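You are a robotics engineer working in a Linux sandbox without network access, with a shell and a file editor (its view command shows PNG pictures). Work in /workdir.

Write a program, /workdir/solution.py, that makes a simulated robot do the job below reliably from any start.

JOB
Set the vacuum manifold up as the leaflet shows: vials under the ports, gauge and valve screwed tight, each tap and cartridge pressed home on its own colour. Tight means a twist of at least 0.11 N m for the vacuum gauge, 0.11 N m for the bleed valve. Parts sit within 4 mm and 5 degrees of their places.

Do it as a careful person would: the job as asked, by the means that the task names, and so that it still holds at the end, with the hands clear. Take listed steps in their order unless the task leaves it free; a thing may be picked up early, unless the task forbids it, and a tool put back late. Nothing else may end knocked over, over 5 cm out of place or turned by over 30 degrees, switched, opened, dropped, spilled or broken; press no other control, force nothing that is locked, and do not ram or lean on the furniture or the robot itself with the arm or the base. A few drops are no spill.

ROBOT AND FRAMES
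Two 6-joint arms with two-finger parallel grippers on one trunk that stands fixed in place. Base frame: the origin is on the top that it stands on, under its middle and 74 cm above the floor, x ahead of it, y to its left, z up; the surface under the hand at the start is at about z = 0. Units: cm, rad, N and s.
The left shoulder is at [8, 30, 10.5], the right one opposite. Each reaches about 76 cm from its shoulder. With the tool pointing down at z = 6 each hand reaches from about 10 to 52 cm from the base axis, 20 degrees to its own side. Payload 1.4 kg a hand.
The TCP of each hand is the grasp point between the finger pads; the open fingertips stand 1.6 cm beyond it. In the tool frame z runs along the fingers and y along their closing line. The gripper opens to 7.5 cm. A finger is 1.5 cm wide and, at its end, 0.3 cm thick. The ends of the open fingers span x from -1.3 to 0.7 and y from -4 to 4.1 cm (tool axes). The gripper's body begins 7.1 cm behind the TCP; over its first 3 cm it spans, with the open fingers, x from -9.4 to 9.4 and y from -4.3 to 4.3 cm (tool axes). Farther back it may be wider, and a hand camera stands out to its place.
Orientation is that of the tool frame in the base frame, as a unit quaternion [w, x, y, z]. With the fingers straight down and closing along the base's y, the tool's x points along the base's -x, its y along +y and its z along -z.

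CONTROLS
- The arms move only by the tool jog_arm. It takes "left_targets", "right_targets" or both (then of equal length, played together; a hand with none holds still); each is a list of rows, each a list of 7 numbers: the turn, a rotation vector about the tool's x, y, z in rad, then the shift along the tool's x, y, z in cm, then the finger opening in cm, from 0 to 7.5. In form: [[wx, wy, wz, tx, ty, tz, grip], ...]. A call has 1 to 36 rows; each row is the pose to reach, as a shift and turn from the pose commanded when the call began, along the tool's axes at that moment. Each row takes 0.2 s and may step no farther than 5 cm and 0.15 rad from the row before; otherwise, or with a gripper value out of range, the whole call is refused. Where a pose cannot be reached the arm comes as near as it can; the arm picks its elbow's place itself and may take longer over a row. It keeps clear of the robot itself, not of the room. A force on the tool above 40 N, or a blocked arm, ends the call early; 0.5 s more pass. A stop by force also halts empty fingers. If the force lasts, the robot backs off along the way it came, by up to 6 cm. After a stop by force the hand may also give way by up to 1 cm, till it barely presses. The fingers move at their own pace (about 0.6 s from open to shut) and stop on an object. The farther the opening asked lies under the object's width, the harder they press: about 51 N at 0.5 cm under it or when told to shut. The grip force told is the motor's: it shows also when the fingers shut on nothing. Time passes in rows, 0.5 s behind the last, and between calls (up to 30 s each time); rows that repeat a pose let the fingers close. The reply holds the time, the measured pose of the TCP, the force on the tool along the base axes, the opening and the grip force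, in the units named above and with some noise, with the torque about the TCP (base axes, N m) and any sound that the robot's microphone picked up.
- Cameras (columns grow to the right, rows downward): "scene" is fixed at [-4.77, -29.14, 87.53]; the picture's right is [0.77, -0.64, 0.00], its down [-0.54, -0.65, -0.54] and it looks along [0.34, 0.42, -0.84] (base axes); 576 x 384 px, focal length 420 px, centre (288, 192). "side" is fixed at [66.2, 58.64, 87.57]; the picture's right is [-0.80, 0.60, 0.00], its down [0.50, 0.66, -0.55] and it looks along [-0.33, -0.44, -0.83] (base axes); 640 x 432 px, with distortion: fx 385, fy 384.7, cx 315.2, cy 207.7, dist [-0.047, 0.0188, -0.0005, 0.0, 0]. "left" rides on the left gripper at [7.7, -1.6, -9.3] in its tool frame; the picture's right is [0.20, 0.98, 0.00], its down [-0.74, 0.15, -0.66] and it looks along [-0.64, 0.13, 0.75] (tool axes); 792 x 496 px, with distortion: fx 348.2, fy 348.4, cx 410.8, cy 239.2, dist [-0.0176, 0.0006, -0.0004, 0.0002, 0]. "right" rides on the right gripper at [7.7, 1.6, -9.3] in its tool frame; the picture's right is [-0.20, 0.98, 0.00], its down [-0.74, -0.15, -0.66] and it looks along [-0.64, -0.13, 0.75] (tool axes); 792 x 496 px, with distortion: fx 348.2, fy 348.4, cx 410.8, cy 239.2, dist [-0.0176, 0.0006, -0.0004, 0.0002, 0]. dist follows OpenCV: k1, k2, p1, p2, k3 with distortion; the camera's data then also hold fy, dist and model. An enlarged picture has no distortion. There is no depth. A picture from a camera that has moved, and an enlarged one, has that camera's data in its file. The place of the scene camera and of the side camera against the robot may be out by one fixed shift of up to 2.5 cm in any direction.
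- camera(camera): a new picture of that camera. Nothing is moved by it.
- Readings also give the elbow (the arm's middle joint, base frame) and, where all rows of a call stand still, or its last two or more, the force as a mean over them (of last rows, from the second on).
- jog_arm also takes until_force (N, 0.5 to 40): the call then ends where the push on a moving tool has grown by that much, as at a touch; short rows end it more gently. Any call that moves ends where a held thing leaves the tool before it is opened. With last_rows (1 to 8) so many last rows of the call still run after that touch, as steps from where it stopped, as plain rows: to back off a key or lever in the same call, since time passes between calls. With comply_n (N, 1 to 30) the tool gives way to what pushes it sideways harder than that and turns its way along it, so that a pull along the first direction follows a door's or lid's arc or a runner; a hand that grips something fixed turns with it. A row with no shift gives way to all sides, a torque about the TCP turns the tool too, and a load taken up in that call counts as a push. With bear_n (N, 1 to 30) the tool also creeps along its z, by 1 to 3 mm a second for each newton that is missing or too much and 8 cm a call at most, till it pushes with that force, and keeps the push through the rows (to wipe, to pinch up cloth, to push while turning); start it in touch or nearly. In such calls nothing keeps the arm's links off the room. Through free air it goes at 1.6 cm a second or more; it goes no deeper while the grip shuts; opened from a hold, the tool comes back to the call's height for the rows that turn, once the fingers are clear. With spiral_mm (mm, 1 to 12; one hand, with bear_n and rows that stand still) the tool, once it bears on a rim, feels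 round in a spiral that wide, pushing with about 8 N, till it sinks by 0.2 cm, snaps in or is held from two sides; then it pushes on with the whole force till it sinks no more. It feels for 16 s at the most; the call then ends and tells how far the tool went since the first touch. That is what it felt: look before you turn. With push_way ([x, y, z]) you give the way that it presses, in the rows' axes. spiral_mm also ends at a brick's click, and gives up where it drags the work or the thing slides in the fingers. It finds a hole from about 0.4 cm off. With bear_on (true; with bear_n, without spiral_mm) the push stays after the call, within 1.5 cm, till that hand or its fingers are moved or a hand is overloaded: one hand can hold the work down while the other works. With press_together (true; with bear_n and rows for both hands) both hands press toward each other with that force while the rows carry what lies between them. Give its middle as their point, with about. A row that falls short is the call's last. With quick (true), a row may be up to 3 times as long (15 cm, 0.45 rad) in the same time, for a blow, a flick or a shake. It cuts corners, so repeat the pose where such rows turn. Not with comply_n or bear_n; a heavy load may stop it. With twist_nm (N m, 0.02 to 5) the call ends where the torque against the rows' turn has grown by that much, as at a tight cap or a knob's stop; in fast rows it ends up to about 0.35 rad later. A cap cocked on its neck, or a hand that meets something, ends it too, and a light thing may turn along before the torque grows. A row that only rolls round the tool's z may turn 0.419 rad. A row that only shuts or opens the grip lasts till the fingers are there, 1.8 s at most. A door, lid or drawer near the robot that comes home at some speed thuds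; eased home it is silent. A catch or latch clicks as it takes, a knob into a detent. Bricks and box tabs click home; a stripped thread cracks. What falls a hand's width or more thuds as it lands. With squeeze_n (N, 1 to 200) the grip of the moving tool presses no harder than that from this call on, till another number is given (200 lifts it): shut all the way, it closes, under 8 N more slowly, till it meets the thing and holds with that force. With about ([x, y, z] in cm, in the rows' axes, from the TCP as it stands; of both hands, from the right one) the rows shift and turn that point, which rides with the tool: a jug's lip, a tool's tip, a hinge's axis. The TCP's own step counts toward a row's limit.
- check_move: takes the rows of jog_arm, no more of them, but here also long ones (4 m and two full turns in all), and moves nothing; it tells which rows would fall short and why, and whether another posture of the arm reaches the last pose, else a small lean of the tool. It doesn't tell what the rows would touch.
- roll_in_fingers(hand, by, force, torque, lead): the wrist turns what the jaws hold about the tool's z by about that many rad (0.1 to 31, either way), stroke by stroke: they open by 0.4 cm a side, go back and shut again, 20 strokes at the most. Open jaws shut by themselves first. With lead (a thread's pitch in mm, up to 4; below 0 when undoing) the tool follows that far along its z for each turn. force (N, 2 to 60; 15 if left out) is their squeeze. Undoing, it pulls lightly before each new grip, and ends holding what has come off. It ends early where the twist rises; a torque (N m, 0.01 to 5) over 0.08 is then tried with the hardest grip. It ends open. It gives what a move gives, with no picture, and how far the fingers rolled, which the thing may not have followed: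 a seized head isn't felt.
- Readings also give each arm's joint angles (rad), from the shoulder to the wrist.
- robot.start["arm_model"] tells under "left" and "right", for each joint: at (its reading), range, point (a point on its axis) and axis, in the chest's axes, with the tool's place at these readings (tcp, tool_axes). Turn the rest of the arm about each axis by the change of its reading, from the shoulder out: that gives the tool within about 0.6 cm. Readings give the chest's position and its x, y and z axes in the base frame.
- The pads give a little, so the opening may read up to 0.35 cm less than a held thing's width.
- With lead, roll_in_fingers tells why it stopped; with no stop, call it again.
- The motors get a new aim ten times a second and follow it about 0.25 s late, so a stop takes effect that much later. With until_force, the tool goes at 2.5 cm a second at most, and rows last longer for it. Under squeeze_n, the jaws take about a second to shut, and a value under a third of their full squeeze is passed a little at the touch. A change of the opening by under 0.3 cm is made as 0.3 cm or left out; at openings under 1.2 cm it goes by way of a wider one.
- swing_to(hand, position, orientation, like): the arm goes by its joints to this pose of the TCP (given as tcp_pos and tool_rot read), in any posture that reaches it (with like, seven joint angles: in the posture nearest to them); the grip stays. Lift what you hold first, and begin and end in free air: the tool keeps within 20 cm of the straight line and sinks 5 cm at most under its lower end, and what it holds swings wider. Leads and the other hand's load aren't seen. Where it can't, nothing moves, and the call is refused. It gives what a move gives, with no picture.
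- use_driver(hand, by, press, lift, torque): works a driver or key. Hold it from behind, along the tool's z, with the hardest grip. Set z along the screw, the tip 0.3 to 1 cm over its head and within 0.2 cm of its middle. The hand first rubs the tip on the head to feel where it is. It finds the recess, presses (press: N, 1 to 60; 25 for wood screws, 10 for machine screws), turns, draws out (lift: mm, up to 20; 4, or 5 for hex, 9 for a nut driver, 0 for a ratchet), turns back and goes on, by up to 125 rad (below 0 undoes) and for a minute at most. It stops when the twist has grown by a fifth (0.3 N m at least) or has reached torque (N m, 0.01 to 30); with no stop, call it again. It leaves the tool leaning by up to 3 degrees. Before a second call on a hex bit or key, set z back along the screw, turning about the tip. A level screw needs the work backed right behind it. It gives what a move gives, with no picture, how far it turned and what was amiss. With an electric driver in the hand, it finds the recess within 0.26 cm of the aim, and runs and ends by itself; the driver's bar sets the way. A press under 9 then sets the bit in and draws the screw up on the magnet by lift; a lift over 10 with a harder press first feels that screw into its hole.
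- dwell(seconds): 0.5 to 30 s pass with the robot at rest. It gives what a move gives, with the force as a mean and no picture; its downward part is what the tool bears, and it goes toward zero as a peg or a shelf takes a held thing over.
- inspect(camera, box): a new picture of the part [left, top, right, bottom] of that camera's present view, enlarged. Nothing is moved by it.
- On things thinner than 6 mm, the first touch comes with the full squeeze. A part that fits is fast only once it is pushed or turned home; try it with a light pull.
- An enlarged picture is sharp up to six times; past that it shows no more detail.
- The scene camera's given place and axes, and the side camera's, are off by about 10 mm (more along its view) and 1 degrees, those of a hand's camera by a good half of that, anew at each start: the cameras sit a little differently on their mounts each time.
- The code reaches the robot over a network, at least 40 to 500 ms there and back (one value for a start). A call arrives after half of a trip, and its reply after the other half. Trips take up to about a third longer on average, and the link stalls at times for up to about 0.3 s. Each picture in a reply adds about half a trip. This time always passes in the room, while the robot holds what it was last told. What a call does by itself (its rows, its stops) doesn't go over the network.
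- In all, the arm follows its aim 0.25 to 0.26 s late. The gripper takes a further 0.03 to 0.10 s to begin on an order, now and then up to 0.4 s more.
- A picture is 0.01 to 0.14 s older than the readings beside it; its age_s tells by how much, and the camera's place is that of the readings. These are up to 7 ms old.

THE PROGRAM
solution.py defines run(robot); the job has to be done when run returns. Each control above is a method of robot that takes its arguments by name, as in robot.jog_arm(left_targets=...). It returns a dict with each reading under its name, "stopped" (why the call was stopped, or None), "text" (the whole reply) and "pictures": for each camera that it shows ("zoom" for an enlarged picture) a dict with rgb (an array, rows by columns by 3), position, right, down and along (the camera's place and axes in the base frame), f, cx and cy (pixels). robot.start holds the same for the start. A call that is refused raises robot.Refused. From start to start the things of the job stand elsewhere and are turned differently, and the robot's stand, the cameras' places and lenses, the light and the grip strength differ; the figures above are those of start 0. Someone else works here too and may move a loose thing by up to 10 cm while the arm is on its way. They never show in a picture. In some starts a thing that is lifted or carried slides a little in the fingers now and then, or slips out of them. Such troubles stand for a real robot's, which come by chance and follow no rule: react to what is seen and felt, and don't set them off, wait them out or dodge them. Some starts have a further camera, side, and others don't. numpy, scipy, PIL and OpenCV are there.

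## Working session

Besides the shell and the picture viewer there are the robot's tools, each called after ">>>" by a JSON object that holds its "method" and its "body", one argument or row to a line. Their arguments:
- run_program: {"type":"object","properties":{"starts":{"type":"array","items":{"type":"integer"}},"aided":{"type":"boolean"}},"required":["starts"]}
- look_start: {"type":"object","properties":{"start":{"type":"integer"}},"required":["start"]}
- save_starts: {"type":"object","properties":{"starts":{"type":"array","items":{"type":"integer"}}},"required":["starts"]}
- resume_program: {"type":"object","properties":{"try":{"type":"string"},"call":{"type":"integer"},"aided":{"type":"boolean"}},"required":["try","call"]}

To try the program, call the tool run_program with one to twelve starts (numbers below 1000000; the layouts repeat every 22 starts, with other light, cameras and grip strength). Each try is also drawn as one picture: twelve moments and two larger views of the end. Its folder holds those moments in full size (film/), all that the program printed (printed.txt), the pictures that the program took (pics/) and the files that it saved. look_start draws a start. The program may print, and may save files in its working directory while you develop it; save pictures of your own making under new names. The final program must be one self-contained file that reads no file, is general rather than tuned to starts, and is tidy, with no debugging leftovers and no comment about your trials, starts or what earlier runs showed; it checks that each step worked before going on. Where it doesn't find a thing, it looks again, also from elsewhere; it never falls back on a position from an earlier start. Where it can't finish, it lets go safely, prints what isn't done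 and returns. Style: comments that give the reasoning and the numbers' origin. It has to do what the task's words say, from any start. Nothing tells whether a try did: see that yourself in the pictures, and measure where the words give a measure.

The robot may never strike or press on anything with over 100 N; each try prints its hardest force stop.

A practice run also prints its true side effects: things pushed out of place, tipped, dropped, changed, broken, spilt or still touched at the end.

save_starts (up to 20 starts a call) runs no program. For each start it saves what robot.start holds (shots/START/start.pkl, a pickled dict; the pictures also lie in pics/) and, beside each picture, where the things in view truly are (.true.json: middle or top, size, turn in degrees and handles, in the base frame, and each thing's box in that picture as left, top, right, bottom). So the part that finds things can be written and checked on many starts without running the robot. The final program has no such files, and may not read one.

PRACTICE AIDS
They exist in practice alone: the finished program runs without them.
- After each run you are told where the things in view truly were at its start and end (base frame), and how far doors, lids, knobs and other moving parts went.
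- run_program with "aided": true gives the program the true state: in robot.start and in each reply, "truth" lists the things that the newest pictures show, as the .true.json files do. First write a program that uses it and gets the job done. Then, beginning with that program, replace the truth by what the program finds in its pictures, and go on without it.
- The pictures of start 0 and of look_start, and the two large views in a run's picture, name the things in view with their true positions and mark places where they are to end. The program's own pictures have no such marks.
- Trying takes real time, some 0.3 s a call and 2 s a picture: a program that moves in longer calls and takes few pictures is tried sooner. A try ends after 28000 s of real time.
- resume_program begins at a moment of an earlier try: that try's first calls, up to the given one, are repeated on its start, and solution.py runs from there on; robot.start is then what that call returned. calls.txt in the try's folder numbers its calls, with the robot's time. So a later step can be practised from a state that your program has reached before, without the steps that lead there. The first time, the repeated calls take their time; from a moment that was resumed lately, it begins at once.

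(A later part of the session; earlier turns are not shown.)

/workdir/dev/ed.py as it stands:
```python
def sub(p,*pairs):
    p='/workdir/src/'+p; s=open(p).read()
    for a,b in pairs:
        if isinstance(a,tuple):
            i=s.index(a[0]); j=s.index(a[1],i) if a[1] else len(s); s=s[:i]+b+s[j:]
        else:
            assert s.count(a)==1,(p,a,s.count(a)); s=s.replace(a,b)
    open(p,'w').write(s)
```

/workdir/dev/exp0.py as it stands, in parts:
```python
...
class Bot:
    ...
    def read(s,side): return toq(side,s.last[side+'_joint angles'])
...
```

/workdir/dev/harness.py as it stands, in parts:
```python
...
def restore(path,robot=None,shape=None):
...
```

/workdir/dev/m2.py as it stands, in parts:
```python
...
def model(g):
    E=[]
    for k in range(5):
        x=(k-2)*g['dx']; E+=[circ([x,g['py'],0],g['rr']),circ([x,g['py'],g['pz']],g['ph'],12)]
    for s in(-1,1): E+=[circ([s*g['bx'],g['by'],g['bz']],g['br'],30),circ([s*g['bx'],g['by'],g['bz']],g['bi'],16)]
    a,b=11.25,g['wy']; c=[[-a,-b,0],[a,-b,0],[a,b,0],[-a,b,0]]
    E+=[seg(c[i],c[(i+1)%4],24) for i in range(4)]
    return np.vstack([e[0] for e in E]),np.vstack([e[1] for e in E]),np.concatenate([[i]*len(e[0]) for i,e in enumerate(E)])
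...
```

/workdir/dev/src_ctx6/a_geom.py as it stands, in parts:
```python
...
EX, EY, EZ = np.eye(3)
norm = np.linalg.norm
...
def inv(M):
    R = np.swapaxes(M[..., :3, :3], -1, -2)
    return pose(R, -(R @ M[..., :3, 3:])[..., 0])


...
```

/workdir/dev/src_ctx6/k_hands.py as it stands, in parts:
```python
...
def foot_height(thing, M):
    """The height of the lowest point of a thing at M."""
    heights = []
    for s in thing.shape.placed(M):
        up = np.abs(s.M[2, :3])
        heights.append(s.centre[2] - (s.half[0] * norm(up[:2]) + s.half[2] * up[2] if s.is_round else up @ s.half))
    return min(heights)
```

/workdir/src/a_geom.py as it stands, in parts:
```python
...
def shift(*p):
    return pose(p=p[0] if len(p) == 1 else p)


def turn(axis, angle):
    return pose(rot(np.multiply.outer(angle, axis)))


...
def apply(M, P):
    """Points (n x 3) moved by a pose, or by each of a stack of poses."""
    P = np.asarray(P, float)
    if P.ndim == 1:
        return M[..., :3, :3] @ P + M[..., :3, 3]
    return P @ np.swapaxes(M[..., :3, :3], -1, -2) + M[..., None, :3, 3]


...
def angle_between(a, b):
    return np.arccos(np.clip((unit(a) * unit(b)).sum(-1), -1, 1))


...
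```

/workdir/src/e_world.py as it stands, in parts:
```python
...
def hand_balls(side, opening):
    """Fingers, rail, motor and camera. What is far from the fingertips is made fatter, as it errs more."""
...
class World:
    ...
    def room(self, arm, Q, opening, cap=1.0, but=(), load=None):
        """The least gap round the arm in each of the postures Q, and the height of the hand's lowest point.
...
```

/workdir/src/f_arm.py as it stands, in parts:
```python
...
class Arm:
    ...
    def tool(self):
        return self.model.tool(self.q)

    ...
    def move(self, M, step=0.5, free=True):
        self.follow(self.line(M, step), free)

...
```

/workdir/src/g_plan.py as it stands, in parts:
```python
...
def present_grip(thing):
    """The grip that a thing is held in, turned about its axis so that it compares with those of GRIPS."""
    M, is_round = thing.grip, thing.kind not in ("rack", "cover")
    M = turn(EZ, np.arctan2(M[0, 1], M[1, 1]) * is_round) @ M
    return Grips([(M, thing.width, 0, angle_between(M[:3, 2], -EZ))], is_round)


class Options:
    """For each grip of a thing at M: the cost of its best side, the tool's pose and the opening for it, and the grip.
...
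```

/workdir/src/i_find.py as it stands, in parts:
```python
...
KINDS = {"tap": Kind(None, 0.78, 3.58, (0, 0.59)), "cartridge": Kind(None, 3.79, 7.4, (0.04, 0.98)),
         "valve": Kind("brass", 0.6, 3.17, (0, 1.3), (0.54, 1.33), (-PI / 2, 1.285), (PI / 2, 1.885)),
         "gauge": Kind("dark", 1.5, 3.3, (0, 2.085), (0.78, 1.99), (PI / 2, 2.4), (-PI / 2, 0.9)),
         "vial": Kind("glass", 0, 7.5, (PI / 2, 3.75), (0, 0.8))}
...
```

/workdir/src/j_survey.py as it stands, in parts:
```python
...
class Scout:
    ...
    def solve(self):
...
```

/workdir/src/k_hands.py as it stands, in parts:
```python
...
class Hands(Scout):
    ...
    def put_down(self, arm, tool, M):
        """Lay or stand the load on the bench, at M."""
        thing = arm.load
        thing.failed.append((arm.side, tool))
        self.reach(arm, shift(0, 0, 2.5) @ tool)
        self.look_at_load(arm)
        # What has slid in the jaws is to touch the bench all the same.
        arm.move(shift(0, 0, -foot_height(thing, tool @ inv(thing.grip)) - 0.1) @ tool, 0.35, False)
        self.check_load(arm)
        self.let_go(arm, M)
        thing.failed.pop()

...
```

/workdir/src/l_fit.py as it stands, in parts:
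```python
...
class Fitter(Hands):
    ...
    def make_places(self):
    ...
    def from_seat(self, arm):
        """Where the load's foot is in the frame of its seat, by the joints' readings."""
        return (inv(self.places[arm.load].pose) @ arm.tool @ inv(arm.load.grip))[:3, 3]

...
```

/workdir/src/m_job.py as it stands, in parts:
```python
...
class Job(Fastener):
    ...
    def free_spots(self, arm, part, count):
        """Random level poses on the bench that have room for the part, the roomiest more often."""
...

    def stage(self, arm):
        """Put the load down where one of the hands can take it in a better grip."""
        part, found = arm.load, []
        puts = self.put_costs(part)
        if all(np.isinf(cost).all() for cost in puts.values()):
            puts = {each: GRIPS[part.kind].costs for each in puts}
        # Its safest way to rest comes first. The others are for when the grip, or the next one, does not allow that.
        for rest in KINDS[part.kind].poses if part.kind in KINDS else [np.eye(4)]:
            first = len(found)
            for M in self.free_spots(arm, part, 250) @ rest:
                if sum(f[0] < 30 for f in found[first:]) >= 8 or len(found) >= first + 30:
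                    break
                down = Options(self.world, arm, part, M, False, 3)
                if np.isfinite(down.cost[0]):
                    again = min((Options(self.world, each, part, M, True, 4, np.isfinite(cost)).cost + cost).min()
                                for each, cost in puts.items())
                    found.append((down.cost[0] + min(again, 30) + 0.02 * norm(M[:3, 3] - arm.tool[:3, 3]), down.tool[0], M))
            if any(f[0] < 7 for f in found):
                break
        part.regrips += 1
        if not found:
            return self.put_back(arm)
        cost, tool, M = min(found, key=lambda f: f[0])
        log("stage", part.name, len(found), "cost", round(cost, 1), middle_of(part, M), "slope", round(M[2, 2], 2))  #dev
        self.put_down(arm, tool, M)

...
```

```bash
cd /workdir; cat src/j_survey.py; cat dev/r2.py; cat dev/all2.sh; cat dev/harness.py
```

```text
from i_find import *  #dev
from harness import log  #dev


# ======================================================================================
# The first look round: calibrate both arms and picture the whole bench
# ======================================================================================

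def point_doubt(points, covariance):
    """The largest standard deviation (cm) of points of a thing whose pose has this covariance."""
    J = np.concatenate([-skew(points), np.broadcast_to(np.eye(3), (len(points), 3, 3))], 2)
    return np.sqrt(np.einsum("nij,jk,nik->n", J, covariance, J).max() / 3)


class Scout:
    def __init__(self, robot):
        self.world, self.survey = World(), Survey()
        self.world.arms = self.arms = {side: Arm(robot, model) for side, model in self.survey.arms.items()}
        self.eyes = Eyes(robot, self.world, self.survey)
        self.pictures, self.sighted, self.calibrating = [], set(), True
        add = self.world.add
        self.holders, self.leaflet = add(Thing("holders", holders_shape())), add(Thing("leaflet", leaflet_shape()))
        self.rack, self.cover = add(Thing("rack", rack_shape())), add(Thing("cover", cover_shape()))
        self.walls, self.unseen = add(Thing("walls", walls_shape())), add(Thing("unseen", unseen_shape()))
        self.unseen.pose, self.tank = np.eye(4), add(Thing("tank", tank_shape()))
        self.vials = [add(Thing(f"vial {k + 1}", vial_shape(), "vial")) for k in range(5)]
        self.fittings = [add(Thing("gauge", gauge_shape())), add(Thing("valve", valve_shape()))]
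        self.taps, self.cartridges = ([add(Thing(f"{name} {kind}", shape(colour), kind, name)) for name, colour in COLOURS.items()]
                                      for kind, shape in (("tap", tap_shape), ("cartridge", cartridge_shape)))
        self.parts = self.vials + self.fittings + self.taps + self.cartridges

    def other(self, arm):
        return self.arms["left" if arm.side == "right" else "right"]

    def nearest(self, point):
        return self.arms["left" if point[1] > 0 else "right"]

    def park(self, arm):
        if np.abs(arm.q - arm.parked).max() > 0.1:
            self.go(arm, arm.parked, None)

    def reach(self, arm, M, opening=None):
        """Travel to a tool pose. The other arm makes way if it has to."""
        other, q = self.other(arm), arm.model.solve(M)[0]
        if other.load is None and self.world.room(arm, q[None], arm.grip, 2, self.world.things.values())[0] < 2:
            self.park(other)
        try:
            travel(self.world, arm, M, opening)
        except NoWay:
            if other.load is not None:
                raise
            self.park(other)
            travel(self.world, arm, M, opening)

    def go(self, arm, q, opening=7.5):
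        """Take an arm to a posture, and tell whether it has got there."""
        try:
            travel(self.world, arm, arm.model.tool(q), opening)
        except Trouble:
            return False
        return True

    def snap(self, arm):
        picture = self.eyes.take(arm)
        self.pictures.append(picture)
        if self.calibrating:
            if len(self.survey.finger_sightings[arm.side]) < 5:
                self.sight_fingers(picture)
            for thing in (self.holders, self.cover, self.rack):
                self.sight(thing, picture)
            self.solve()
        return picture

    def sight_fingers(self, picture):
        """The fingers in a picture tie the camera to the place where things are gripped."""
        shape, tool = fingers_shape(picture.opening), self.survey.arms[picture.side].tool(picture.q)
        first = not self.survey.finger_sightings[picture.side]
        guesses = slide(shape, tool, picture, 1.5, keep=3) if first else [tool]
        result = max((fit(shape, M, [picture], spread(1, 0.7), narrowing(0.6 if first else 0.2, 0.06))
                      for M in guesses), key=lambda r: r.score)
        if result.score > 0.5:
            self.survey.add_fingers(picture, result)

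    def sight(self, thing, picture):
        if (thing, picture) in self.sighted:
            return
        screens, result = self.world.screens(picture, [thing]), None
        if thing.mark is not None:
            outline = Outline(picture, thing.shape, thing.pose, screens)
            if len(outline.points) < 0.3 * outline.all or norm(thing.pose[:3, 3] - picture.pose[:3, 3]) > 55:
                return
            doubt = self.survey.doubt(picture.side, picture.q, thing.pose, thing.mark)
            reach = 0.25 + 2.5 * point_doubt(outline.points, doubt)
            if reach < 1.3:
                result = fit(thing.shape, thing.pose, [picture], 4 * doubt + spread(0.3, 0.1),
                             narrowing(reach, 0.12), lambda p: screens)
                # Once it lies on the right edges, the picture alone is to speak.
                result = fit(thing.shape, result.pose, [picture], spread(3, 1), (0.15, 0.1), lambda p: screens)
        if result is None or result.score < 0.5:
            result = find_pattern(thing, picture, screens) if thing.kind in PATTERNS else None
        if result is None or (thing.mark is not None and norm(result.pose[:3, 3] - thing.pose[:3, 3]) > 9):
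            return
        if thing.mark is None:
            if result.score < 0.6 or result.seen < 150:
                return
            thing.mark = Mark(result.pose)
        self.sighted.add((thing, picture))
        self.survey.add(picture, thing.mark, result)

    def solve(self):
        self.survey.solve(3)
        for thing in self.world.things.values():
            if thing.mark is not None:
                thing.pose = thing.mark.pose
        for picture in self.pictures:
            before = picture.pose
            self.survey.update(picture)
            picture.robot = [s.moved(picture.pose @ inv(before)) for s in picture.robot]
        if self.holders.pose is not None:
            self.walls.pose = self.holders.pose
            # An arm is parked folded and turned outward, the right one only as far as the wall lets it.
            self.arms["right"].parked[0] = np.interp(self.walls.pose[1, 3], [-35, -27, -10], [-1, -0.6, 0])

    def find_holders(self):
        """The right hand starts beside them. Till they are found, it keeps to the room that it started in."""
        arm = self.arms["right"]
        beside = arm.tool[1, 3]
        self.walls.pose = flat(40, beside + 27)
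        for each in self.arms.values():
            each.anchor(each.read - [0, 0.4, 0, 0.15, 0, 0])
        self.park(self.arms["left"])
        patch = np.array(list(itertools.product(np.linspace(-11, 11, 5), np.linspace(-13, 26, 7), [2])))
        for off in (24, 24, 10, 38, 24, 0):
            P = patch + [40, beside + off, 0]
            Q = self.eyes.viewpoints(arm, P.mean(0), (28, 40), (50, 90))
            worth = self.eyes.shown(arm.side, arm.model.camera(Q), P, arm.grip).mean(1) + RANDOM.uniform(0, 0.2, len(Q))
            if any(self.go(arm, q) for q in Q[np.argsort(-worth)[:4]]):
                self.snap(arm)
            if self.holders.mark is not None:
                return
        raise Trouble("the holder blocks were not found")

    def calibration_view(self, arm):
        """Go where a sighting of a known thing tells most about the arm's flaws."""
        marked = [t for t in (self.holders, self.cover, self.rack) if t.mark is not None]
        Q = self.eyes.viewpoints(arm, [t.pose[:3, 3] + [0, 0, 3] for t in marked], (20, 42), (30, 90), 300)
        cameras, worth = arm.model.camera(Q), np.zeros(len(Q))
        for thing in marked:
            P = apply(thing.pose, thing.shape.edges[::12, :3])
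            share = self.eyes.shown(arm.side, cameras, P, arm.grip).mean(1)
            far = norm(cameras[:, :3, 3] - thing.pose[:3, 3], axis=1)
            # A whole thing seen from 25 cm gives its pose to about 0.15 degrees and 0.04 cm.
            sharp = np.linalg.inv(spread(0.15, 0.04)) * (share ** 2 * (share > 0.55) * (25 / far) ** 3)[:, None, None]
            gain = np.linalg.slogdet(np.eye(6) + sharp @ self.survey.doubt(arm.side, Q, thing.pose, thing.mark))[1]
            worth = np.maximum(worth, gain) + 0.2 * np.minimum(worth, gain)
        for k in np.argsort(0.3 * np.abs(Q - arm.q).max(1) - worth)[:4]:
            if self.go(arm, Q[k]):
                return self.snap(arm)

    def bench_points(self):
        x, y = np.meshgrid(np.arange(9, 68, 2.5), np.arange(-34, 76, 2.5) + self.holders.pose[1, 3])
        P = np.c_[x.ravel(), y.ravel(), np.full(x.size, 0.8)]
        local = apply(inv(self.holders.pose), P)
        solids = self.world.fixed + self.holders.solids
        return P[(np.min([s.gap(P) for s in solids], 0) > 0.5) & ~((local[:, 0] > 20) & (np.abs(local[:, 1] - 25) < 23))]

    def covering_view(self, arm, P, distance=(24, 45), elevation=(45, 90), but=()):
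        """Take the picture that adds most to what the pictures so far show of the points P."""
        solids = [s for t in self.world.things.values() if t.kind not in ("unseen", "vial", "walls") and t not in but
                  for s in t.solids]

        def sights(side, cameras):
            rays = cameras[:, None, :3, 3] - P
            sharp = np.minimum(1.35 * distance[0] / norm(rays, axis=2), 1) ** 2 * np.minimum(unit(rays)[..., 2] / 0.6, 1)
            return self.eyes.shown(side, cameras, P, 7.5, solids) * sharp, unit(rays)

        had = [sights(p.side, p.pose[None]) for p in self.pictures]
        lack = np.exp(-1.2 * sum((w[0] for w, _ in had), np.zeros(len(P))))
        Q = self.eyes.viewpoints(arm, RANDOM.choice(P, 60, p=lack / lack.sum()), distance, elevation, 70)
        if not len(Q):
            return
        worth, rays = sights(arm.side, arm.model.camera(Q))
        for w, known in had:        # a second look from the same side tells little
            worth = worth * (1 - 0.7 * w * ((rays * known).sum(2) > 0.93))
        worth = worth @ lack
        for k in np.argsort(-worth / (1 + 0.05 * np.abs(Q - arm.q).max(1)))[:4]:
            if self.go(arm, Q[k]):
                self.snap(arm)
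                return

    def look_at(self, P, count, **options):
        arm = self.nearest(P.mean(0))
        if norm(self.other(arm).tool[:2, 3] - P.mean(0)[:2]) < 35:
            self.park(self.other(arm))
        for _ in range(count):
            self.covering_view(arm, P, **options)

    def views(self, but=()):
        return [View(p, self.world.screens(p, but)) for p in self.pictures]

    def find_big(self, thing, low, high, foot):
        thing.pose = None
        views = self.views()
        if thing is self.leaflet:       # it stands behind the holders
            guesses = [self.holders.pose @ flat(x, y, yaw) for x in (15.5, 19) for y in (22, 25, 28) for yaw in (-0.05, 0.05)]
        else:
            guesses = tank_guesses(views, low, high) if thing is self.tank else plate_guesses(thing, views, low, high, foot)
        if thing is self.tank and thing.last_pose is not None:
            guesses.append(thing.last_pose)
        result = fit_big(thing, guesses, views, self.world)
        if result.score < 0.6 and thing.kind in ("rack", "cover") and not foot and norm(high - low) < 90:
            guesses = fallen_guesses(thing, views, (low + high) * [0.5, 0.5, 0] + 8 * EZ)
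            fallen = fit_big(thing, guesses, views, self.world, False)
            result = fallen if fallen.score > result.score + 0.05 else result
        log("big", thing.name, round(result.score, 2), result.seen, result.pose is not None and (result.pose[:2, 3], round(np.degrees(yaw_of(result.pose)))))  #dev
        if result.score > 0.3:
            thing.pose, thing.score = result.pose, result.score

    def search(self, things, P, rounds=6, foot=0.0):
        """Find these things near the points P in the pictures so far, and take more pictures till they are sure."""
        low, high = np.r_[P.min(0)[:2] - 5, 0.6], np.r_[P.max(0)[:2] + 5, P[:, 2].max() + 6.3]
        big, parts = ([t for t in things if (t.kind in KINDS) == small] for small in (False, True))
        for thing in things:
            thing.pose = None
        for thing in big:
            for k in range(rounds):
                self.find_big(thing, low - 8, high + 8, foot)
                if thing.pose is not None and (k or thing.score > 0.6):
                    break
                if thing.pose is None:
                    for side in SIDES:
                        self.look_over(P, side, 2)
                else:       # once it is roughly known, picture all its corners at once
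                    corners = apply(thing.pose, np.vstack([apply(s.M, lattice(-s.half, s.half, 2 * s.half.min()).reshape(-1, 3))
                                                           for s in thing.shape.solids[:4 - 3 * (thing is self.leaflet)]]))
                    self.look_at(corners[::len(corners) // 60 + 1], 2, distance=(30, 45), elevation=(30, 70), but=[thing])
            if self.calibrating and thing in (self.rack, self.cover) and thing.pose is not None:
                thing.mark = Mark(thing.pose)
                for picture in self.pictures:
                    self.sight(thing, picture)
                self.solve()
        if self.tank.pose is not None and self.leaflet.pose is not None:
            self.unseen.pose = None
        for k in range(rounds):
            unsure = [t for t in parts if t.pose is None or (t.score < SURE and k < 2)]
            if not unsure:
                break
            for thing in unsure:
                thing.pose = None
            hints = find_parts(self.world, self.views(), unsure, low, high)
            log("parts", [(t.name, None if t.pose is None else round(float(t.score), 2)) for t in unsure if t.score < SURE or t.pose is None], len(hints))  #dev
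            missing = any(t.pose is None for t in parts)
            if k == rounds - 1 or (k and not missing):
                break
            hints.sort(key=lambda point: point[1])
            while hints:        # one picture serves all places near each other
                near = [point for point in hints if norm(point - hints[0]) < 16]
                hints = [point for point in hints if norm(point - hints[0]) >= 16]
                self.look_at(np.vstack([point + [[0, 0, 0.8], [0.7, 0, 0.3], [-0.7, 0, 0.3]] for point in near]), 2,
                             distance=(19, 28), but=[t for t in parts if t.score < SURE])
            for side in SIDES if missing and k else ():
                self.look_over(P, side, 2)

    def look_over(self, P, side, count):
        own = P[P[:, 1] * SIDES[side] > -3]
        if len(own):
            self.look_at(own, count)

    def look_round(self):
        self.find_holders()
        P = self.bench_points()
        for side in ("right", "left"):
            arm = self.arms[side]
            for _ in range(4):
                self.calibration_view(arm)
            self.look_over(P, side, 2 + (P[:, 1] * SIDES[side] > -3).sum() // 150)
            for _ in range(5):
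                self.calibration_view(arm)
            if side == "right":
                self.park(arm)
        for picture in self.pictures:
            for thing in (self.holders, self.cover):
                self.sight(thing, picture)
        self.solve()
        self.search([self.leaflet, self.tank, self.rack] + [self.cover] * (self.cover.pose is None) + self.parts, P)
        self.calibrating = False
        for thing in (self.leaflet, self.tank):
            if thing.pose is None:
                raise Trouble(f"the {thing.name} was not found")
# offline smoke test of the job: stored survey + a fake robot; pictures tell nothing
from fake import *
from sv import *
from m_job import *
import m_job,k_hands; k_hands.paint_on=lambda *a:1
m_job.save=lambda *a:0; STATE['until']=1e9
class F2(Fake):
    def inspect(s,camera,box):
        r=s.camera(camera); return dict(pictures=dict(zoom=r['pictures'][camera]))
    def jog_arm(s,**k):
        r=Fake.jog_arm(s,**k); side='left' if 'left_targets' in k else 'right'
        if r[side+'_opening']==0: r[side+'_opening']=s.now[side+'_opening']=s.job.now.width
        return r
    def roll_in_fingers(s,**k): return dict(s.now)
def make(n,old=None):
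    old=old or restore(f'/tmp/found{n}.pkl'); F=F2(n); S=Job(Tap(F)); F.job=S; S.survey=S.eyes.survey=old.survey; S.calibrating=False
    for s,a in S.arms.items(): a.model=old.survey.arms[s]; a.anchor(old.arms[s].q)
    for k,t in old.world.things.items(): S.world.things[k].pose=t.pose
    S.unseen.pose=None; S.walls.pose=S.holders.pose
    S.sought=lambda thing,M,*a:Fit(M,np.eye(6)*1e4,100,.9)
    S.arms["right"].parked[0] = np.interp(S.walls.pose[1, 3], [-35, -27, -10], [-1, -0.6, 0])
    grasp=S.grasp
    def t2(arm,thing,*c): S.now=thing; return grasp(arm,thing,*c)
    S.grasp=t2
    def s2(p):
        angle,arm,grip=S.best_stroke(p); log('   strokes',arm.side,round(angle,2),np.degrees(angle_between(grip[:3,2],-EZ)).round())
        tools=shift(p.pose[:3,3])@turn(EZ,[0,-angle/2,-angle])@grip; S.reach(arm,shift(0,0,2.5)@tools[0],6); S.watch(arm,p,tools); p.pose=S.places[p].pose; S.done(p)
    S.screw=s2
    for a in S.arms.values():
        def push(f,*x,a=a):
            if f: a.move(shift(0,0,-S.from_seat(a)[2])@a.tool)
        a.push=push
    let_go=S.let_go
    S.let_go=lambda arm,M=None:let_go(arm,None if arm.load.kind in FASTENED and M is not None and M[2,3]>9 else M)
    S.seek_manifold=lambda:0
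    def seek(p): raise Trouble('not found')
    S.seek=seek
    return S
if __name__=='__main__':
    for n in map(int,sys.argv[1:]): S=make(n); [S.do_step(x) for x in S.steps()]; S.withdraw(); log('END',[p.name for x in S.steps() for p in x if p not in S.built])
#!/bin/bash
L="${@:-0 1 2 3 4 5 6 7 8 9 10 12}"
echo $L | tr ' ' '\n' | xargs -P2 -I{} sh -c 'python r2.py {} > /tmp/r2_{}.txt 2>&1'
for n in $L; do echo "== $n: $(grep -c '\] stage' /tmp/r2_$n.txt) stages; $(tail -1 /tmp/r2_$n.txt | cut -c1-150)"; grep "TROUBLE" /tmp/r2_$n.txt | cut -d']' -f2 | sort | uniq -c | sort -rn | head -4 | cut -c1-120; done
import sys,os,time,pickle,glob,traceback
sys.path[:0]=['/workdir/src','/workdir/dev']
import numpy as np,cv2
np.set_printoptions(precision=2,suppress=True,linewidth=190)
import b_vision
_log=[None]; STATE=dict(clock=0,calls=0,pics=0,until=2500)
def log(*a):
    if _log[0] is None: _log[0]=open('log.txt','a',buffering=1) if 'runs' in os.getcwd() else sys.stdout
    print(f"[{STATE['calls']} t{STATE['clock']:.0f} c{time.process_time():.0f} p{STATE['pics']}]",*a,file=_log[0])
class Tap:
    def __init__(s,r): s.r=r; s.start=r.start; s.Refused=r.Refused; s.rec=[]
    def __getattr__(s,n):
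        def call(**k):
            STATE['calls']+=1; o=getattr(s.r,n)(**k); STATE['clock']=o.get('clock',STATE['clock'])
            if o.get('text') and any(w in o['text'] for w in('leant','sound','heard','click','thud','crack','short by')): log('SAID',said(None,o))
            for p in o.get('pictures',{}).values(): STATE['pics']+=1; p['id']=(os.getcwd(),STATE['pics'])
            if 'runs' in os.getcwd():
                with open('rec.pkl','ab') as f: pickle.dump((STATE['calls'],n,k,{a:b for a,b in o.items() if a not in('pictures','truth')},STATE.get('tag'),{x:a.aim for x,a in STATE.get('arms',{}).items()}),f)
            if o.get('stopped'): log('STOPPED',n,o['stopped'])
            if 'truth' in o: STATE['truth']=o['truth']
            return o
        return call
_init=b_vision.Picture.__init__
def init(s,data,*a): _init(s,data,*a); s.id=data.get('id')
b_vision.Picture.__init__=init
def getstate(s):
    d=dict(s.__dict__)
    if d.get('id'): d.pop('rgb',None)
    for k in('evidence','depth'): d.pop(k,None)
    return d
def getattr_(s,n):
    if n=='rgb':
        f=sorted((x for x in glob.glob(f'{s.id[0]}/pics/*.png') if not x.split('/')[-1].startswith('000')),key=lambda x:int(x.split('/')[-1].split('_')[0])); s.rgb=cv2.imread(f[s.id[1]-1])[...,::-1].copy(); return s.rgb
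    raise AttributeError(n)
b_vision.Picture.__getstate__=getstate; b_vision.Picture.__getattr__=getattr_
class P(pickle.Pickler):
    def persistent_id(s,o):
        if isinstance(o,Tap): return 'robot'
        if isinstance(o,b_vision.Shape): return 'shape'
def save(job,name):
    with open(name+'.pkl','wb') as f: P(f).dump(job)
def restore(path,robot=None,shape=None):
    class U(pickle.Unpickler):
        def persistent_load(s,i): return robot if i=='robot' else None
    job=U(open(path,'rb')).load()
    import c_shapes as C
    for t in job.world.things.values():
        f=getattr(C,t.kind+'_shape',None)
        if not hasattr(t,'last_pose'): t.last_pose=t.pose if t.pose is not None or getattr(t,'last_seen',None) is None else C.shift(t.last_seen)
        t.snaps=getattr(t,'snaps',0)
        if f: t.shape=f(C.COLOURS[t.colour]) if t.colour else f(); t.pose=t.pose; t.__dict__.pop('balls',None)
    for a in job.arms.values(): a.snaps=getattr(a,'snaps',0)
    return job

def trace(tag,picture,*items):
    if 'runs' in os.getcwd():
        with open('trace.pkl','ab') as f: pickle.dump((STATE['calls'],tag,picture.__getstate__()|dict(robot=None),[(t.name,M) for t,M in items]),f)
def truth(name):
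    for t in STATE.get('truth',()):
        if all(w in t.get('name','') for w in name.split() if not w.isdigit()): yield {k:v for k,v in t.items() if k not in('box','size','handles')}
def tw(v): return np.r_[np.degrees(v[:3]).round(1),v[3:].round(2)]
def said(arm,reply=None):
    import re
    return re.sub(r'\b(left|right)_[a-z_ ]+: *(\[[^\]]*\]|[-\d.]+)|chest \w+: *\[.*\]|clock: [\d.]+|\s+',' ',re.sub(r'\w+ joints allow a turn.*?\]','',(reply or arm.reply).get('text',''))).replace('  ','').strip()

def records(run):
    with open(f'/workdir/runs/{run}/rec.pkl','rb') as f:
        while True:
            try: yield pickle.load(f)
            except EOFError: return

def revive(path,robot):
    import m_job as J
    S=restore(path,robot); old=S.arms
    S.world.arms=S.arms={side:J.Arm(robot,a.model) for side,a in old.items()}
    for side,a in S.arms.items():
        o=old[side]; a.grip,a.load,a.way,a.q=o.grip,o.load,o.way,a.read-J.PLAY*o.way
        if hasattr(o,'lag'): a.lag,a.lag_doubt,a.aim,a.adrift=o.lag,o.lag_doubt,o.aim,o.adrift
        else: a.aim,a.adrift=o.aim,o.adrift
        if a.load is not None: a.load.holder=a
        a.parked=getattr(o,'parked',a.parked)
    for t in S.world.things.values(): t.misses=getattr(t,'misses',0); t.presses=getattr(t,'presses',0); t.regrips=getattr(t,'regrips',0); t.last_seen=getattr(t,'last_seen',None)
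    STATE['pics']=len(robot.start.get('pictures',{})); S.make_places(); STATE['calls']=int(path.split('/s')[-1][:-4])
    return S
```

```bash
cd /workdir/dev; cat > /tmp/e1.py <<'EOF'
from ed import sub
sub('m_job.py',
('''    def stage(self, arm):
''','''    def release(self, arm, rest):
        """The pose at which to let the load go so that it settles into the pose rest, and a cost. Where the hand would
        meet the bench first, a part that is to lie is tipped a little or left to sink the last few millimetres."""
        part, found = arm.load, []
        if part.kind not in KINDS or abs(rest[2, 2]) > 0.9:
            return rest, 0
        grips, balls = present_grip(part), hand_balls(arm.side, round(part.width + 0.9, 1))
        for tip in (0, 0.1, -0.1, 0.2, -0.2, 0.3, -0.3):
            M = turn(EY, tip) @ rest
            M = shift(0, 0, -foot_height(part, M)) @ M
            tools = M @ grips.turns @ grips.poses[0]
            low = apply(tools[np.abs(tools[:, 2, 1]) < 0.45], balls[:, :3])[..., 2] - balls[:, 3] - 0.5 * (balls[:, 3] > 1)
            rise = max(0.1 - low.min(1).max(initial=-9), 0)
            found.append((shift(0, 0, rise) @ M, 3 * rise + 6 * abs(tip) if rise < 1 else np.inf))
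        return min(found, key=lambda f: f[1])

    def stage(self, arm):
'''),
('''            first = len(found)
            for M in self.free_spots(arm, part, 250) @ rest:
                if sum(f[0] < 30 for f in found[first:]) >= 8 or len(found) >= first + 30:
                    break
                down = Options(self.world, arm, part, M, False, 3)
                if np.isfinite(down.cost[0]):
                    again = min((Options(self.world, each, part, M, True, 4, np.isfinite(cost)).cost + cost).min()
                                for each, cost in puts.items())
                    found.append((down.cost[0] + min(again, 30) + 0.02 * norm(M[:3, 3] - arm.tool[:3, 3]), down.tool[0], M))
''','''            first, (released, risk) = len(found), self.release(arm, rest)
            for spot in self.free_spots(arm, part, 250) if np.isfinite(risk) else ():
                if sum(f[0] < 30 for f in found[first:]) >= 8 or len(found) >= first + 30:
                    break
                down = Options(self.world, arm, part, spot @ released, False, 3)
                if np.isfinite(down.cost[0]):
                    again = min((Options(self.world, each, part, spot @ rest, True, 4, np.isfinite(cost)).cost + cost).min()
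                                for each, cost in puts.items())
                    far = norm(spot[:3, 3] - arm.tool[:3, 3])
                    found.append((down.cost[0] + risk + min(again, 30) + 0.02 * far, down.tool[0], spot @ rest))
'''))
sub('k_hands.py',
('''        # What has slid in the jaws is to touch the bench all the same.
        arm.move(shift(0, 0, -foot_height(thing, tool @ inv(thing.grip)) - 0.1) @ tool, 0.35, False)
''','''        # What has slid in the jaws is to touch the bench all the same, unless the hand would do so first.
        low = self.world.room(arm, arm.model.solve(tool)[0][None], arm.opening)[1][0]
        arm.move(shift(0, 0, -min(foot_height(thing, tool @ inv(thing.grip)) + 0.1, low)) @ tool, 0.35, False)
'''))
EOF
python /tmp/e1.py; cat > f8.py <<'EOF'
from sv import *
from m_job import *
for run,name in ((35,545),(35,559),(39,989)):
    S=restore(f'/workdir/runs/014_start{run}/s{name}.pkl'); S.make_places(); S.manifold_is_fresh=False
    arm=[a for a in S.arms.values() if a.load][0]; t=arm.load
    print(run,name,arm.side,t.name,'slant',np.degrees(angle_between(t.grip[:3,2],-EZ)).round(),'x',t.grip[:3,0],'y',t.grip[:3,1],'p',t.grip[:3,3],'w',t.width)
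    for rest in KINDS[t.kind].poses:
        R,risk=S.release(arm,rest)
        c=np.array([Options(S.world,arm,t,M,False,3).cost[0] for M in S.free_spots(arm,t,150)@R]); print('  rest',rest[2,2].round(2),'->',R[2,2].round(2),foot_height(t,R).round(2),'risk',round(risk,2),np.isfinite(c).sum(),c.min().round(1))
    S.put_down=lambda *a:0; S.stage(arm)
EOF
time python f8.py
```

```text
35 545 left valve slant 134.0 x [0.04 0.69 0.72] y [-1.    0.06 -0.  ] p [ 0.03 -0.01  1.6 ] w 2.64Traceback (most recent call last):
  File "/tmp/e1.py", line 1, in <module>
    from ed import sub
ModuleNotFoundError: No module named 'ed'
Traceback (most recent call last):
  File "/workdir/dev/f8.py", line 8, in <module>
    R,risk=S.release(arm,rest)
           ^^^^^^^^^
AttributeError: 'Job' object has no attribute 'release'

real	0m0.472s
user	0m0.485s
sys	0m0.054s
```

```bash
cd /workdir/dev; export PYTHONPATH=/workdir/dev; python /tmp/e1.py; time python f8.py
```

```text
Traceback (most recent call last):
  File "/workdir/dev/f8.py", line 1, in <module>
    from sv import *
  File "/workdir/dev/sv.py", line 1, in <module>
    from harness import *
  File "/workdir/dev/harness.py", line 3, in <module>
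    import numpy as np,cv2
ModuleNotFoundError: No module named 'cv2'

real	0m0.148s
user	0m0.209s
sys	0m0.027s
```

```bash
cd /workdir/dev; echo $PYTHONPATH; grep -c "def release" ../src/m_job.py; time python f8.py
```

```text
1
35 545 left valve slant 134.0 x [0.04 0.69 0.72] y [-1.    0.06 -0.  ] p [ 0.03 -0.01  1.6 ] w 2.64
  rest 0.0 -> -0.2 0.01 risk 1.22 71 0.8
  rest 0.51 -> 0.51 7.19 risk inf 16 0.9
  rest -1.0 -> -1.0 -0.0 risk 0 150 0.8
  rest 1.0 -> 1.0 0.0 risk 0 0 inf
[0 t0 c2 p0] stage valve 9 cost 4.4 [41.5  34.06  1.3 ] slope 0.0
35 559 left valve slant 131.0 x [0.66 0.01 0.75] y [-0.01  1.    0.  ] p [ 0.05 -0.03  1.49] w 2.64
  rest 0.0 -> -0.2 0.0 risk 1.2 72 0.8
  rest 0.51 -> 0.51 6.9 risk inf 19 0.9
  rest -1.0 -> -1.0 -0.0 risk 0 0 inf
  rest 1.0 -> 1.0 0.0 risk 0 0 inf
[0 t0 c4 p0] stage valve 8 cost 4.3 [34.   36.56  1.3 ] slope 0.0
39 989 right red tap slant 106.0 x [ 0.07 -0.26 -0.96] y [0.97 0.25 0.01] p [-0.19  0.78  3.19] w 1.12
  rest 0.0 -> 0.0 -0.0 risk 0 84 0.8
[0 t0 c4 p0] stage red tap 11 cost 8.3 [ 16.5  -18.67   0.59] slope 0.0
real	0m4.469s
user	0m4.384s
sys	0m0.120s
```

```bash
cd /workdir/dev; cat fake.py | head -50; cat ../src/h_eyes.py
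```

```text
from harness import *
from j_survey import *
import f_arm
class Fake:
    """kinematics only; pictures are the start's"""
    class Refused(Exception): pass
    def __init__(s,n):
        s.start=pickle.load(open(f'/workdir/shots/{n}/start.pkl','rb')); s.now={k:v for k,v in s.start.items() if k!='pictures'}; s.now['stopped']=None; s.now['text']=''; s.M={}; s.rows=0
    def put(s,side,M):
        s.M[side]=M; q,room=inverse(side,M); assert room>-.12,(q,room); old=joints_of(side,s.now[side+'_joint angles']); q=np.clip(np.clip(old,q-LAG[:,0],q+LAG[:,0]),Q_LOW,Q_HIGH); s.now[side+'_joint angles']=reading_of(side,q); return dict(s.now)
    def swing_to(s,hand,position,orientation,like): return s.put(hand,pose(Rotation.from_quat(np.roll(orientation,-1)).as_matrix(),position))
    def jog_arm(s,**k):
        side='left' if 'left_targets' in k else 'right'; R=np.array(k[side+'_targets']); s.rows+=len(R); s.now['clock']+=.2*len(R)+.5; s.now[side+'_opening']=R[-1,6]; M=s.M[side]; return [s.put(side,M@from_twist(r[:6])) for r in R[-4:]][-1]
    def camera(s,camera):
        C=forward(camera,joints_of(camera,s.now[camera+'_joint angles']))@MOUNTS[camera]; return dict(pictures={camera:dict(s.start['pictures'][camera],position=C[:3,3],right=C[:3,0],down=C[:3,1],along=C[:3,2])})
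from g_plan import *  #dev


# ======================================================================================
# Taking pictures
# ======================================================================================

class Eyes:
    def __init__(self, robot, world, survey):
        self.robot, self.world, self.survey = robot, world, survey
        self.lenses = {side: Picture(robot.start["pictures"][side]) for side in SIDES}
        self.balance = {}

    def shown(self, side, cameras, P, opening, solids=()):
        """For each pose of a hand's camera, which of the points it would show past the fingers and the solids."""
        lens, local = self.lenses[side], apply(inv(cameras), P)
        uv = lens.pixels(local)
        seen = (local[..., 2] > 4) & lens.inside(uv, 12)
        cell = (np.where(seen[..., None], uv, 0) / 8).astype(int)
        seen &= ~self.blind(side, round(opening, 1))[cell[..., 1], cell[..., 0]]
        for row, M in zip(seen, cameras if len(solids) else ()):
            row[row] = ~hidden(solids, P[row], M[:3, 3])
        return seen

    @functools.cache
    def blind(self, side, opening):
        """Cells of 8 x 8 px that the hand itself covers in its camera's picture."""
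        lens = self.lenses[side]
        u, v = np.meshgrid(np.arange(4, lens.size[0] + 4, 8), np.arange(4, lens.size[1] + 4, 8))
        rays = np.stack([(u - lens.centre[0]) / lens.f, (v - lens.centre[1]) / lens.f, np.ones(u.shape)], -1)
        mount = self.survey.arms[side].mount
        covered = hidden(hand_solids(opening), apply(mount, 40 * rays.reshape(-1, 3)), mount[:3, 3])
        return cv2.dilate(covered.reshape(u.shape).astype(np.uint8), np.ones((3, 3), np.uint8)) > 0

    def viewpoints(self, arm, targets, distance, elevation=(35, 90), count=150):
        """Postures, clear of everything, in which the hand's camera faces one of the targets."""
        n = 20 * count
        around, up = RANDOM.uniform(-PI, PI, n), np.arcsin(RANDOM.uniform(*np.sin(np.radians(elevation)), n))
        back = np.c_[np.cos(around) * np.cos(up), np.sin(around) * np.cos(up), np.sin(up)]
        eyes = RANDOM.choice(np.reshape(targets, (-1, 3)), n) + back * RANDOM.uniform(*distance, (n, 1))
        # The fingers fill the picture's lower part, so the camera aims a little under the target.
        tools = frame(-back, RANDOM.normal(size=(n, 3)), eyes) @ turn(EX, -0.27) @ inv(arm.model.mount)
        Q, reach = inverse(arm.side, tools)
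        Q = Q[(reach > 0.1) & (np.abs(Q[:, 4]) < 1.2) & (tools[:, 2, 2] < 0.2)][:2 * count]
        gap, low = self.world.room(arm, Q, arm.grip, 3, load=carried(arm))
        return Q[(gap >= 3) & (low > HEADROOM + 1)][:count]

    def lookouts(self, arm, target):
        """Postures in which the hand's camera has the target anywhere in its view, with the camera's poses.
        An arm can face only what lies outward of it, but the camera's view is wide."""
        heading = np.arctan2(target[1] - 30 * SIDES[arm.side], target[0] - 6)
        low, high = [heading - 1.4, -1.1, 0.6, -1.3, -1.25, -1.9], [heading + 1.4, 0.9, 2.7, 1.4, 1.25, 1.9]
        Q = np.clip(RANDOM.uniform(low, high, (12000, 6)), Q_LOW + 0.1, Q_HIGH - 0.1)
        tools = forward(arm.side, Q)
        local = apply(inv(tools @ arm.model.mount), target)
        again, reach = inverse(arm.side, tools)
        Q = Q[(np.abs(local[:, :2]) < [0.85, 0.5] * local[:, 2:]).all(1) & (local[:, 2] > 11) & (tools[:, 2, 3] > HEADROOM + 2)
              & (reach > 0.08) & (np.abs(again - Q).max(1) < 0.01)]
        return Q, arm.model.camera(Q)

    def take(self, arm, centre=None, radius=None):
        """A picture from a hand, enlarged round a ball if one is given."""
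        lens, eye = self.lenses[arm.side], arm.model.camera(arm.q)
        if centre is None:
            picture = Picture(self.robot.camera(camera=arm.side)["pictures"][arm.side])
        else:
            local = apply(inv(eye), centre)
            half = lens.size / 2 * np.clip(radius * lens.f / max(local[2], 1) / (lens.size[1] / 2), 1 / 6, 1)
            middle = np.clip(lens.pixels(local), half, lens.size - half)
            reply = self.robot.inspect(camera=arm.side, box=np.r_[middle - half, middle + half].round().tolist())
            picture = Picture(reply["pictures"]["zoom"], self.balance.get(arm.side))
        self.balance[arm.side] = picture.balance        # an enlarged picture may show too little bench to tell
        picture.side, picture.opening = arm.side, arm.opening
        picture.q = inverse(arm.side, picture.given @ inv(MOUNTS[arm.side]))[0] + arm.q - arm.read
        picture.robot = [s for each in self.world.arms.values() for s in each.solids() if s.gap(eye[:3, 3]) > 0.5]
        return self.survey.update(picture)


# ======================================================================================
# Finding the big things with no first guess: by their pattern of holes or coloured rings
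# ======================================================================================

def round_spots(mask):
    """Middle and longest diameter (px) of each elliptic blob."""
    out = []
    for contour in cv2.findContours(mask.astype(np.uint8), cv2.RETR_LIST, cv2.CHAIN_APPROX_NONE)[0]:
        if 14 < len(contour) < 260:
            (u, v), (a, b), _ = cv2.fitEllipse(contour)
            if a > 0.3 * b and abs(cv2.contourArea(contour) / (PI / 4 * a * b) - 1) < 0.12:
                out.append((u, v, b))
    return out


def dark_spots(picture):
    grey = picture.image[..., 0]
    ground, dark = (cv2.morphologyEx(grey, cv2.MORPH_CLOSE, np.ones((k, k), np.uint8)) for k in (41, 3))
    out = []
    for level in (0.3, 0.45, 0.6):
        out += [(*s, 0) for s in round_spots(dark < level * ground) if all(norm(np.subtract(s, o[:3])[:2]) > 4 for o in out)]
    return np.reshape(out, (-1, 4))


def colour_share(image, colour):
    """From 0 to 1: how surely each pixel is of this colour, by its hue and its saturation."""
    along = image[..., 1] * colour[1] + image[..., 2] * colour[2]
    across = np.abs(image[..., 1] * colour[2] - image[..., 2] * colour[1])
    return np.clip((along - 2 * across) / (image[..., 0] + 12) / 0.3 - 0.5, 0, 1)


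def ring_spots(picture):
    out = []
    for k, colour in enumerate(COLOURS.values()):
        mask = (colour_share(picture.image, colour) > 0.3).astype(np.uint8)
        for contour in cv2.findContours(mask, cv2.RETR_EXTERNAL, cv2.CHAIN_APPROX_NONE)[0]:
            if 20 < len(contour) < 500:
                middle, size, _ = cv2.minAreaRect(contour)
                out.append((*middle, max(size), k))
    return np.reshape(out, (-1, 4))


# For each thing: how its spots are found, their places (x, y, z, label), their diameter, and how many must show.
PATTERNS = {"holders": (dark_spots, np.c_[HOLDER_HOLES[:10, :3], np.zeros(10)], 1.57, 5),
            "cover": (ring_spots, np.array([[*port, COVER_TOP, k] for k, port in enumerate(PORTS)]), 2.7, 3)}


def find_pattern(thing, picture, screens):
    """The best fit of a thing that stands on the bench to one picture, or None."""
    finder, model, diameter, needed = PATTERNS[thing.kind]
    spots = finder(picture)
    if len(spots) < needed:
        return None
    P = picture.on_level(spots[:, :2], model[0, 2])
    size = spots[:, 2] / picture.f * ((P - picture.pose[:3, 3]) @ picture.pose[:3, 2]) / diameter
    spots, P = (v[(size > 0.6) & (size < 1.5)] for v in (spots, P))
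    places, wanted = P[:, 0] + 1j * P[:, 1], model[:, 0] + 1j * model[:, 1]
    guesses = {}
    for i, j in itertools.permutations(range(len(spots)), 2):
        for a in np.flatnonzero((model[:-1, 3] == spots[i, 3]) & (model[1:, 3] == spots[j, 3])):
            scale = (places[j] - places[i]) / (wanted[a + 1] - wanted[a])
            # The holders lie across the bench; a half turn would fit most of their holes too.
            if 0.75 < abs(scale) < 1.3 and (thing.kind != "holders" or abs(np.angle(scale)) < 0.5):
                off = np.abs((places[i] + (wanted - wanted[a]) * scale)[:, None] - places) + 9 * (model[:, 3:] != spots[:, 3])
                match = tuple(np.where(off.min(1) < 1.0, off.argmin(1), -1))
                guesses[match] = shift(P[i]) @ turn(EZ, np.angle(scale)) @ shift(-model[a, :3])
    ranked = sorted(guesses, key=lambda match: match.count(-1))
    best = None
    for match in ranked[:6]:
        used, M = np.array(match) >= 0, guesses[match]
        if used.sum() < needed or match.count(-1) > ranked[0].count(-1) + 1:
            break
        x = least_squares(lambda x: np.r_[(picture.project(apply(M @ from_twist(x), model[used, :3]))
                                           - spots[np.array(match)[used], :2]).ravel(), x / [0.03, 0.03, 0.1, 1, 1, 1]],
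                          np.zeros(6)).x
        result = fit(thing.shape, M @ from_twist(x), [picture], spread(3, 1), narrowing(0.8, 0.1), lambda p: screens)
        if best is None or result.score * result.seen ** 0.3 > best.score * best.seen ** 0.3:
            best = result
    return best if best is not None and best.score > 0.5 and best.seen > 60 else None
```

```bash
cd /workdir/dev; python - <<'EOF'
s=open('r2.py').read()
a=s.index("    for a in S.arms.values():\n        def push"); b=s.index("    S.seek_manifold")
s=s[:a]+'''    for a in S.arms.values():
        def push(f,*x,a=a):
            if f[0]>2: a.move(shift(0,0,-S.from_seat(a)[2])@a.tool); a.snaps+=f[0]>20
        a.push=push
'''+s[b:]
open('r2.py','w').write(s)
s=open('harness.py').read()
s=s.replace("    for a in job.arms.values(): a.snaps=getattr(a,'snaps',0)\n","    for a in job.arms.values(): a.snaps=getattr(a,'snaps',0)\n    job.manifold_is_fresh=getattr(job,'manifold_is_fresh',False)\n").replace('until=2500','until=3200')
open('harness.py','w').write(s)
EOF
time ./all2.sh
```

```text
== 0: 21 stages; [679 t1132 c33 p194] END ['purple tap', 'purple cartridge']
== 1: 6 stages; [542 t949 c27 p161] END []
== 2: 3 stages; [495 t837 c22 p154] END []
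== 3: 6 stages; [552 t979 c26 p170] END []
== 4: 5 stages; [513 t838 c23 p158] END []
== 5: 3 stages; [494 t818 c18 p154] END []
== 6: 4 stages; [512 t902 c25 p159] END []
== 7: 7 stages; [570 t996 c24 p172] END []
== 8: 6 stages; [540 t918 c22 p170] END []
== 9: 4 stages; [574 t910 c23 p191] END []
      2  TROUBLE the cover does not go in
== 10: 8 stages; [563 t967 c31 p167] END []
== 12: 4 stages; [494 t837 c20 p157] END []
real	2m32.653s
user	4m45.747s
sys	0m11.430s
```

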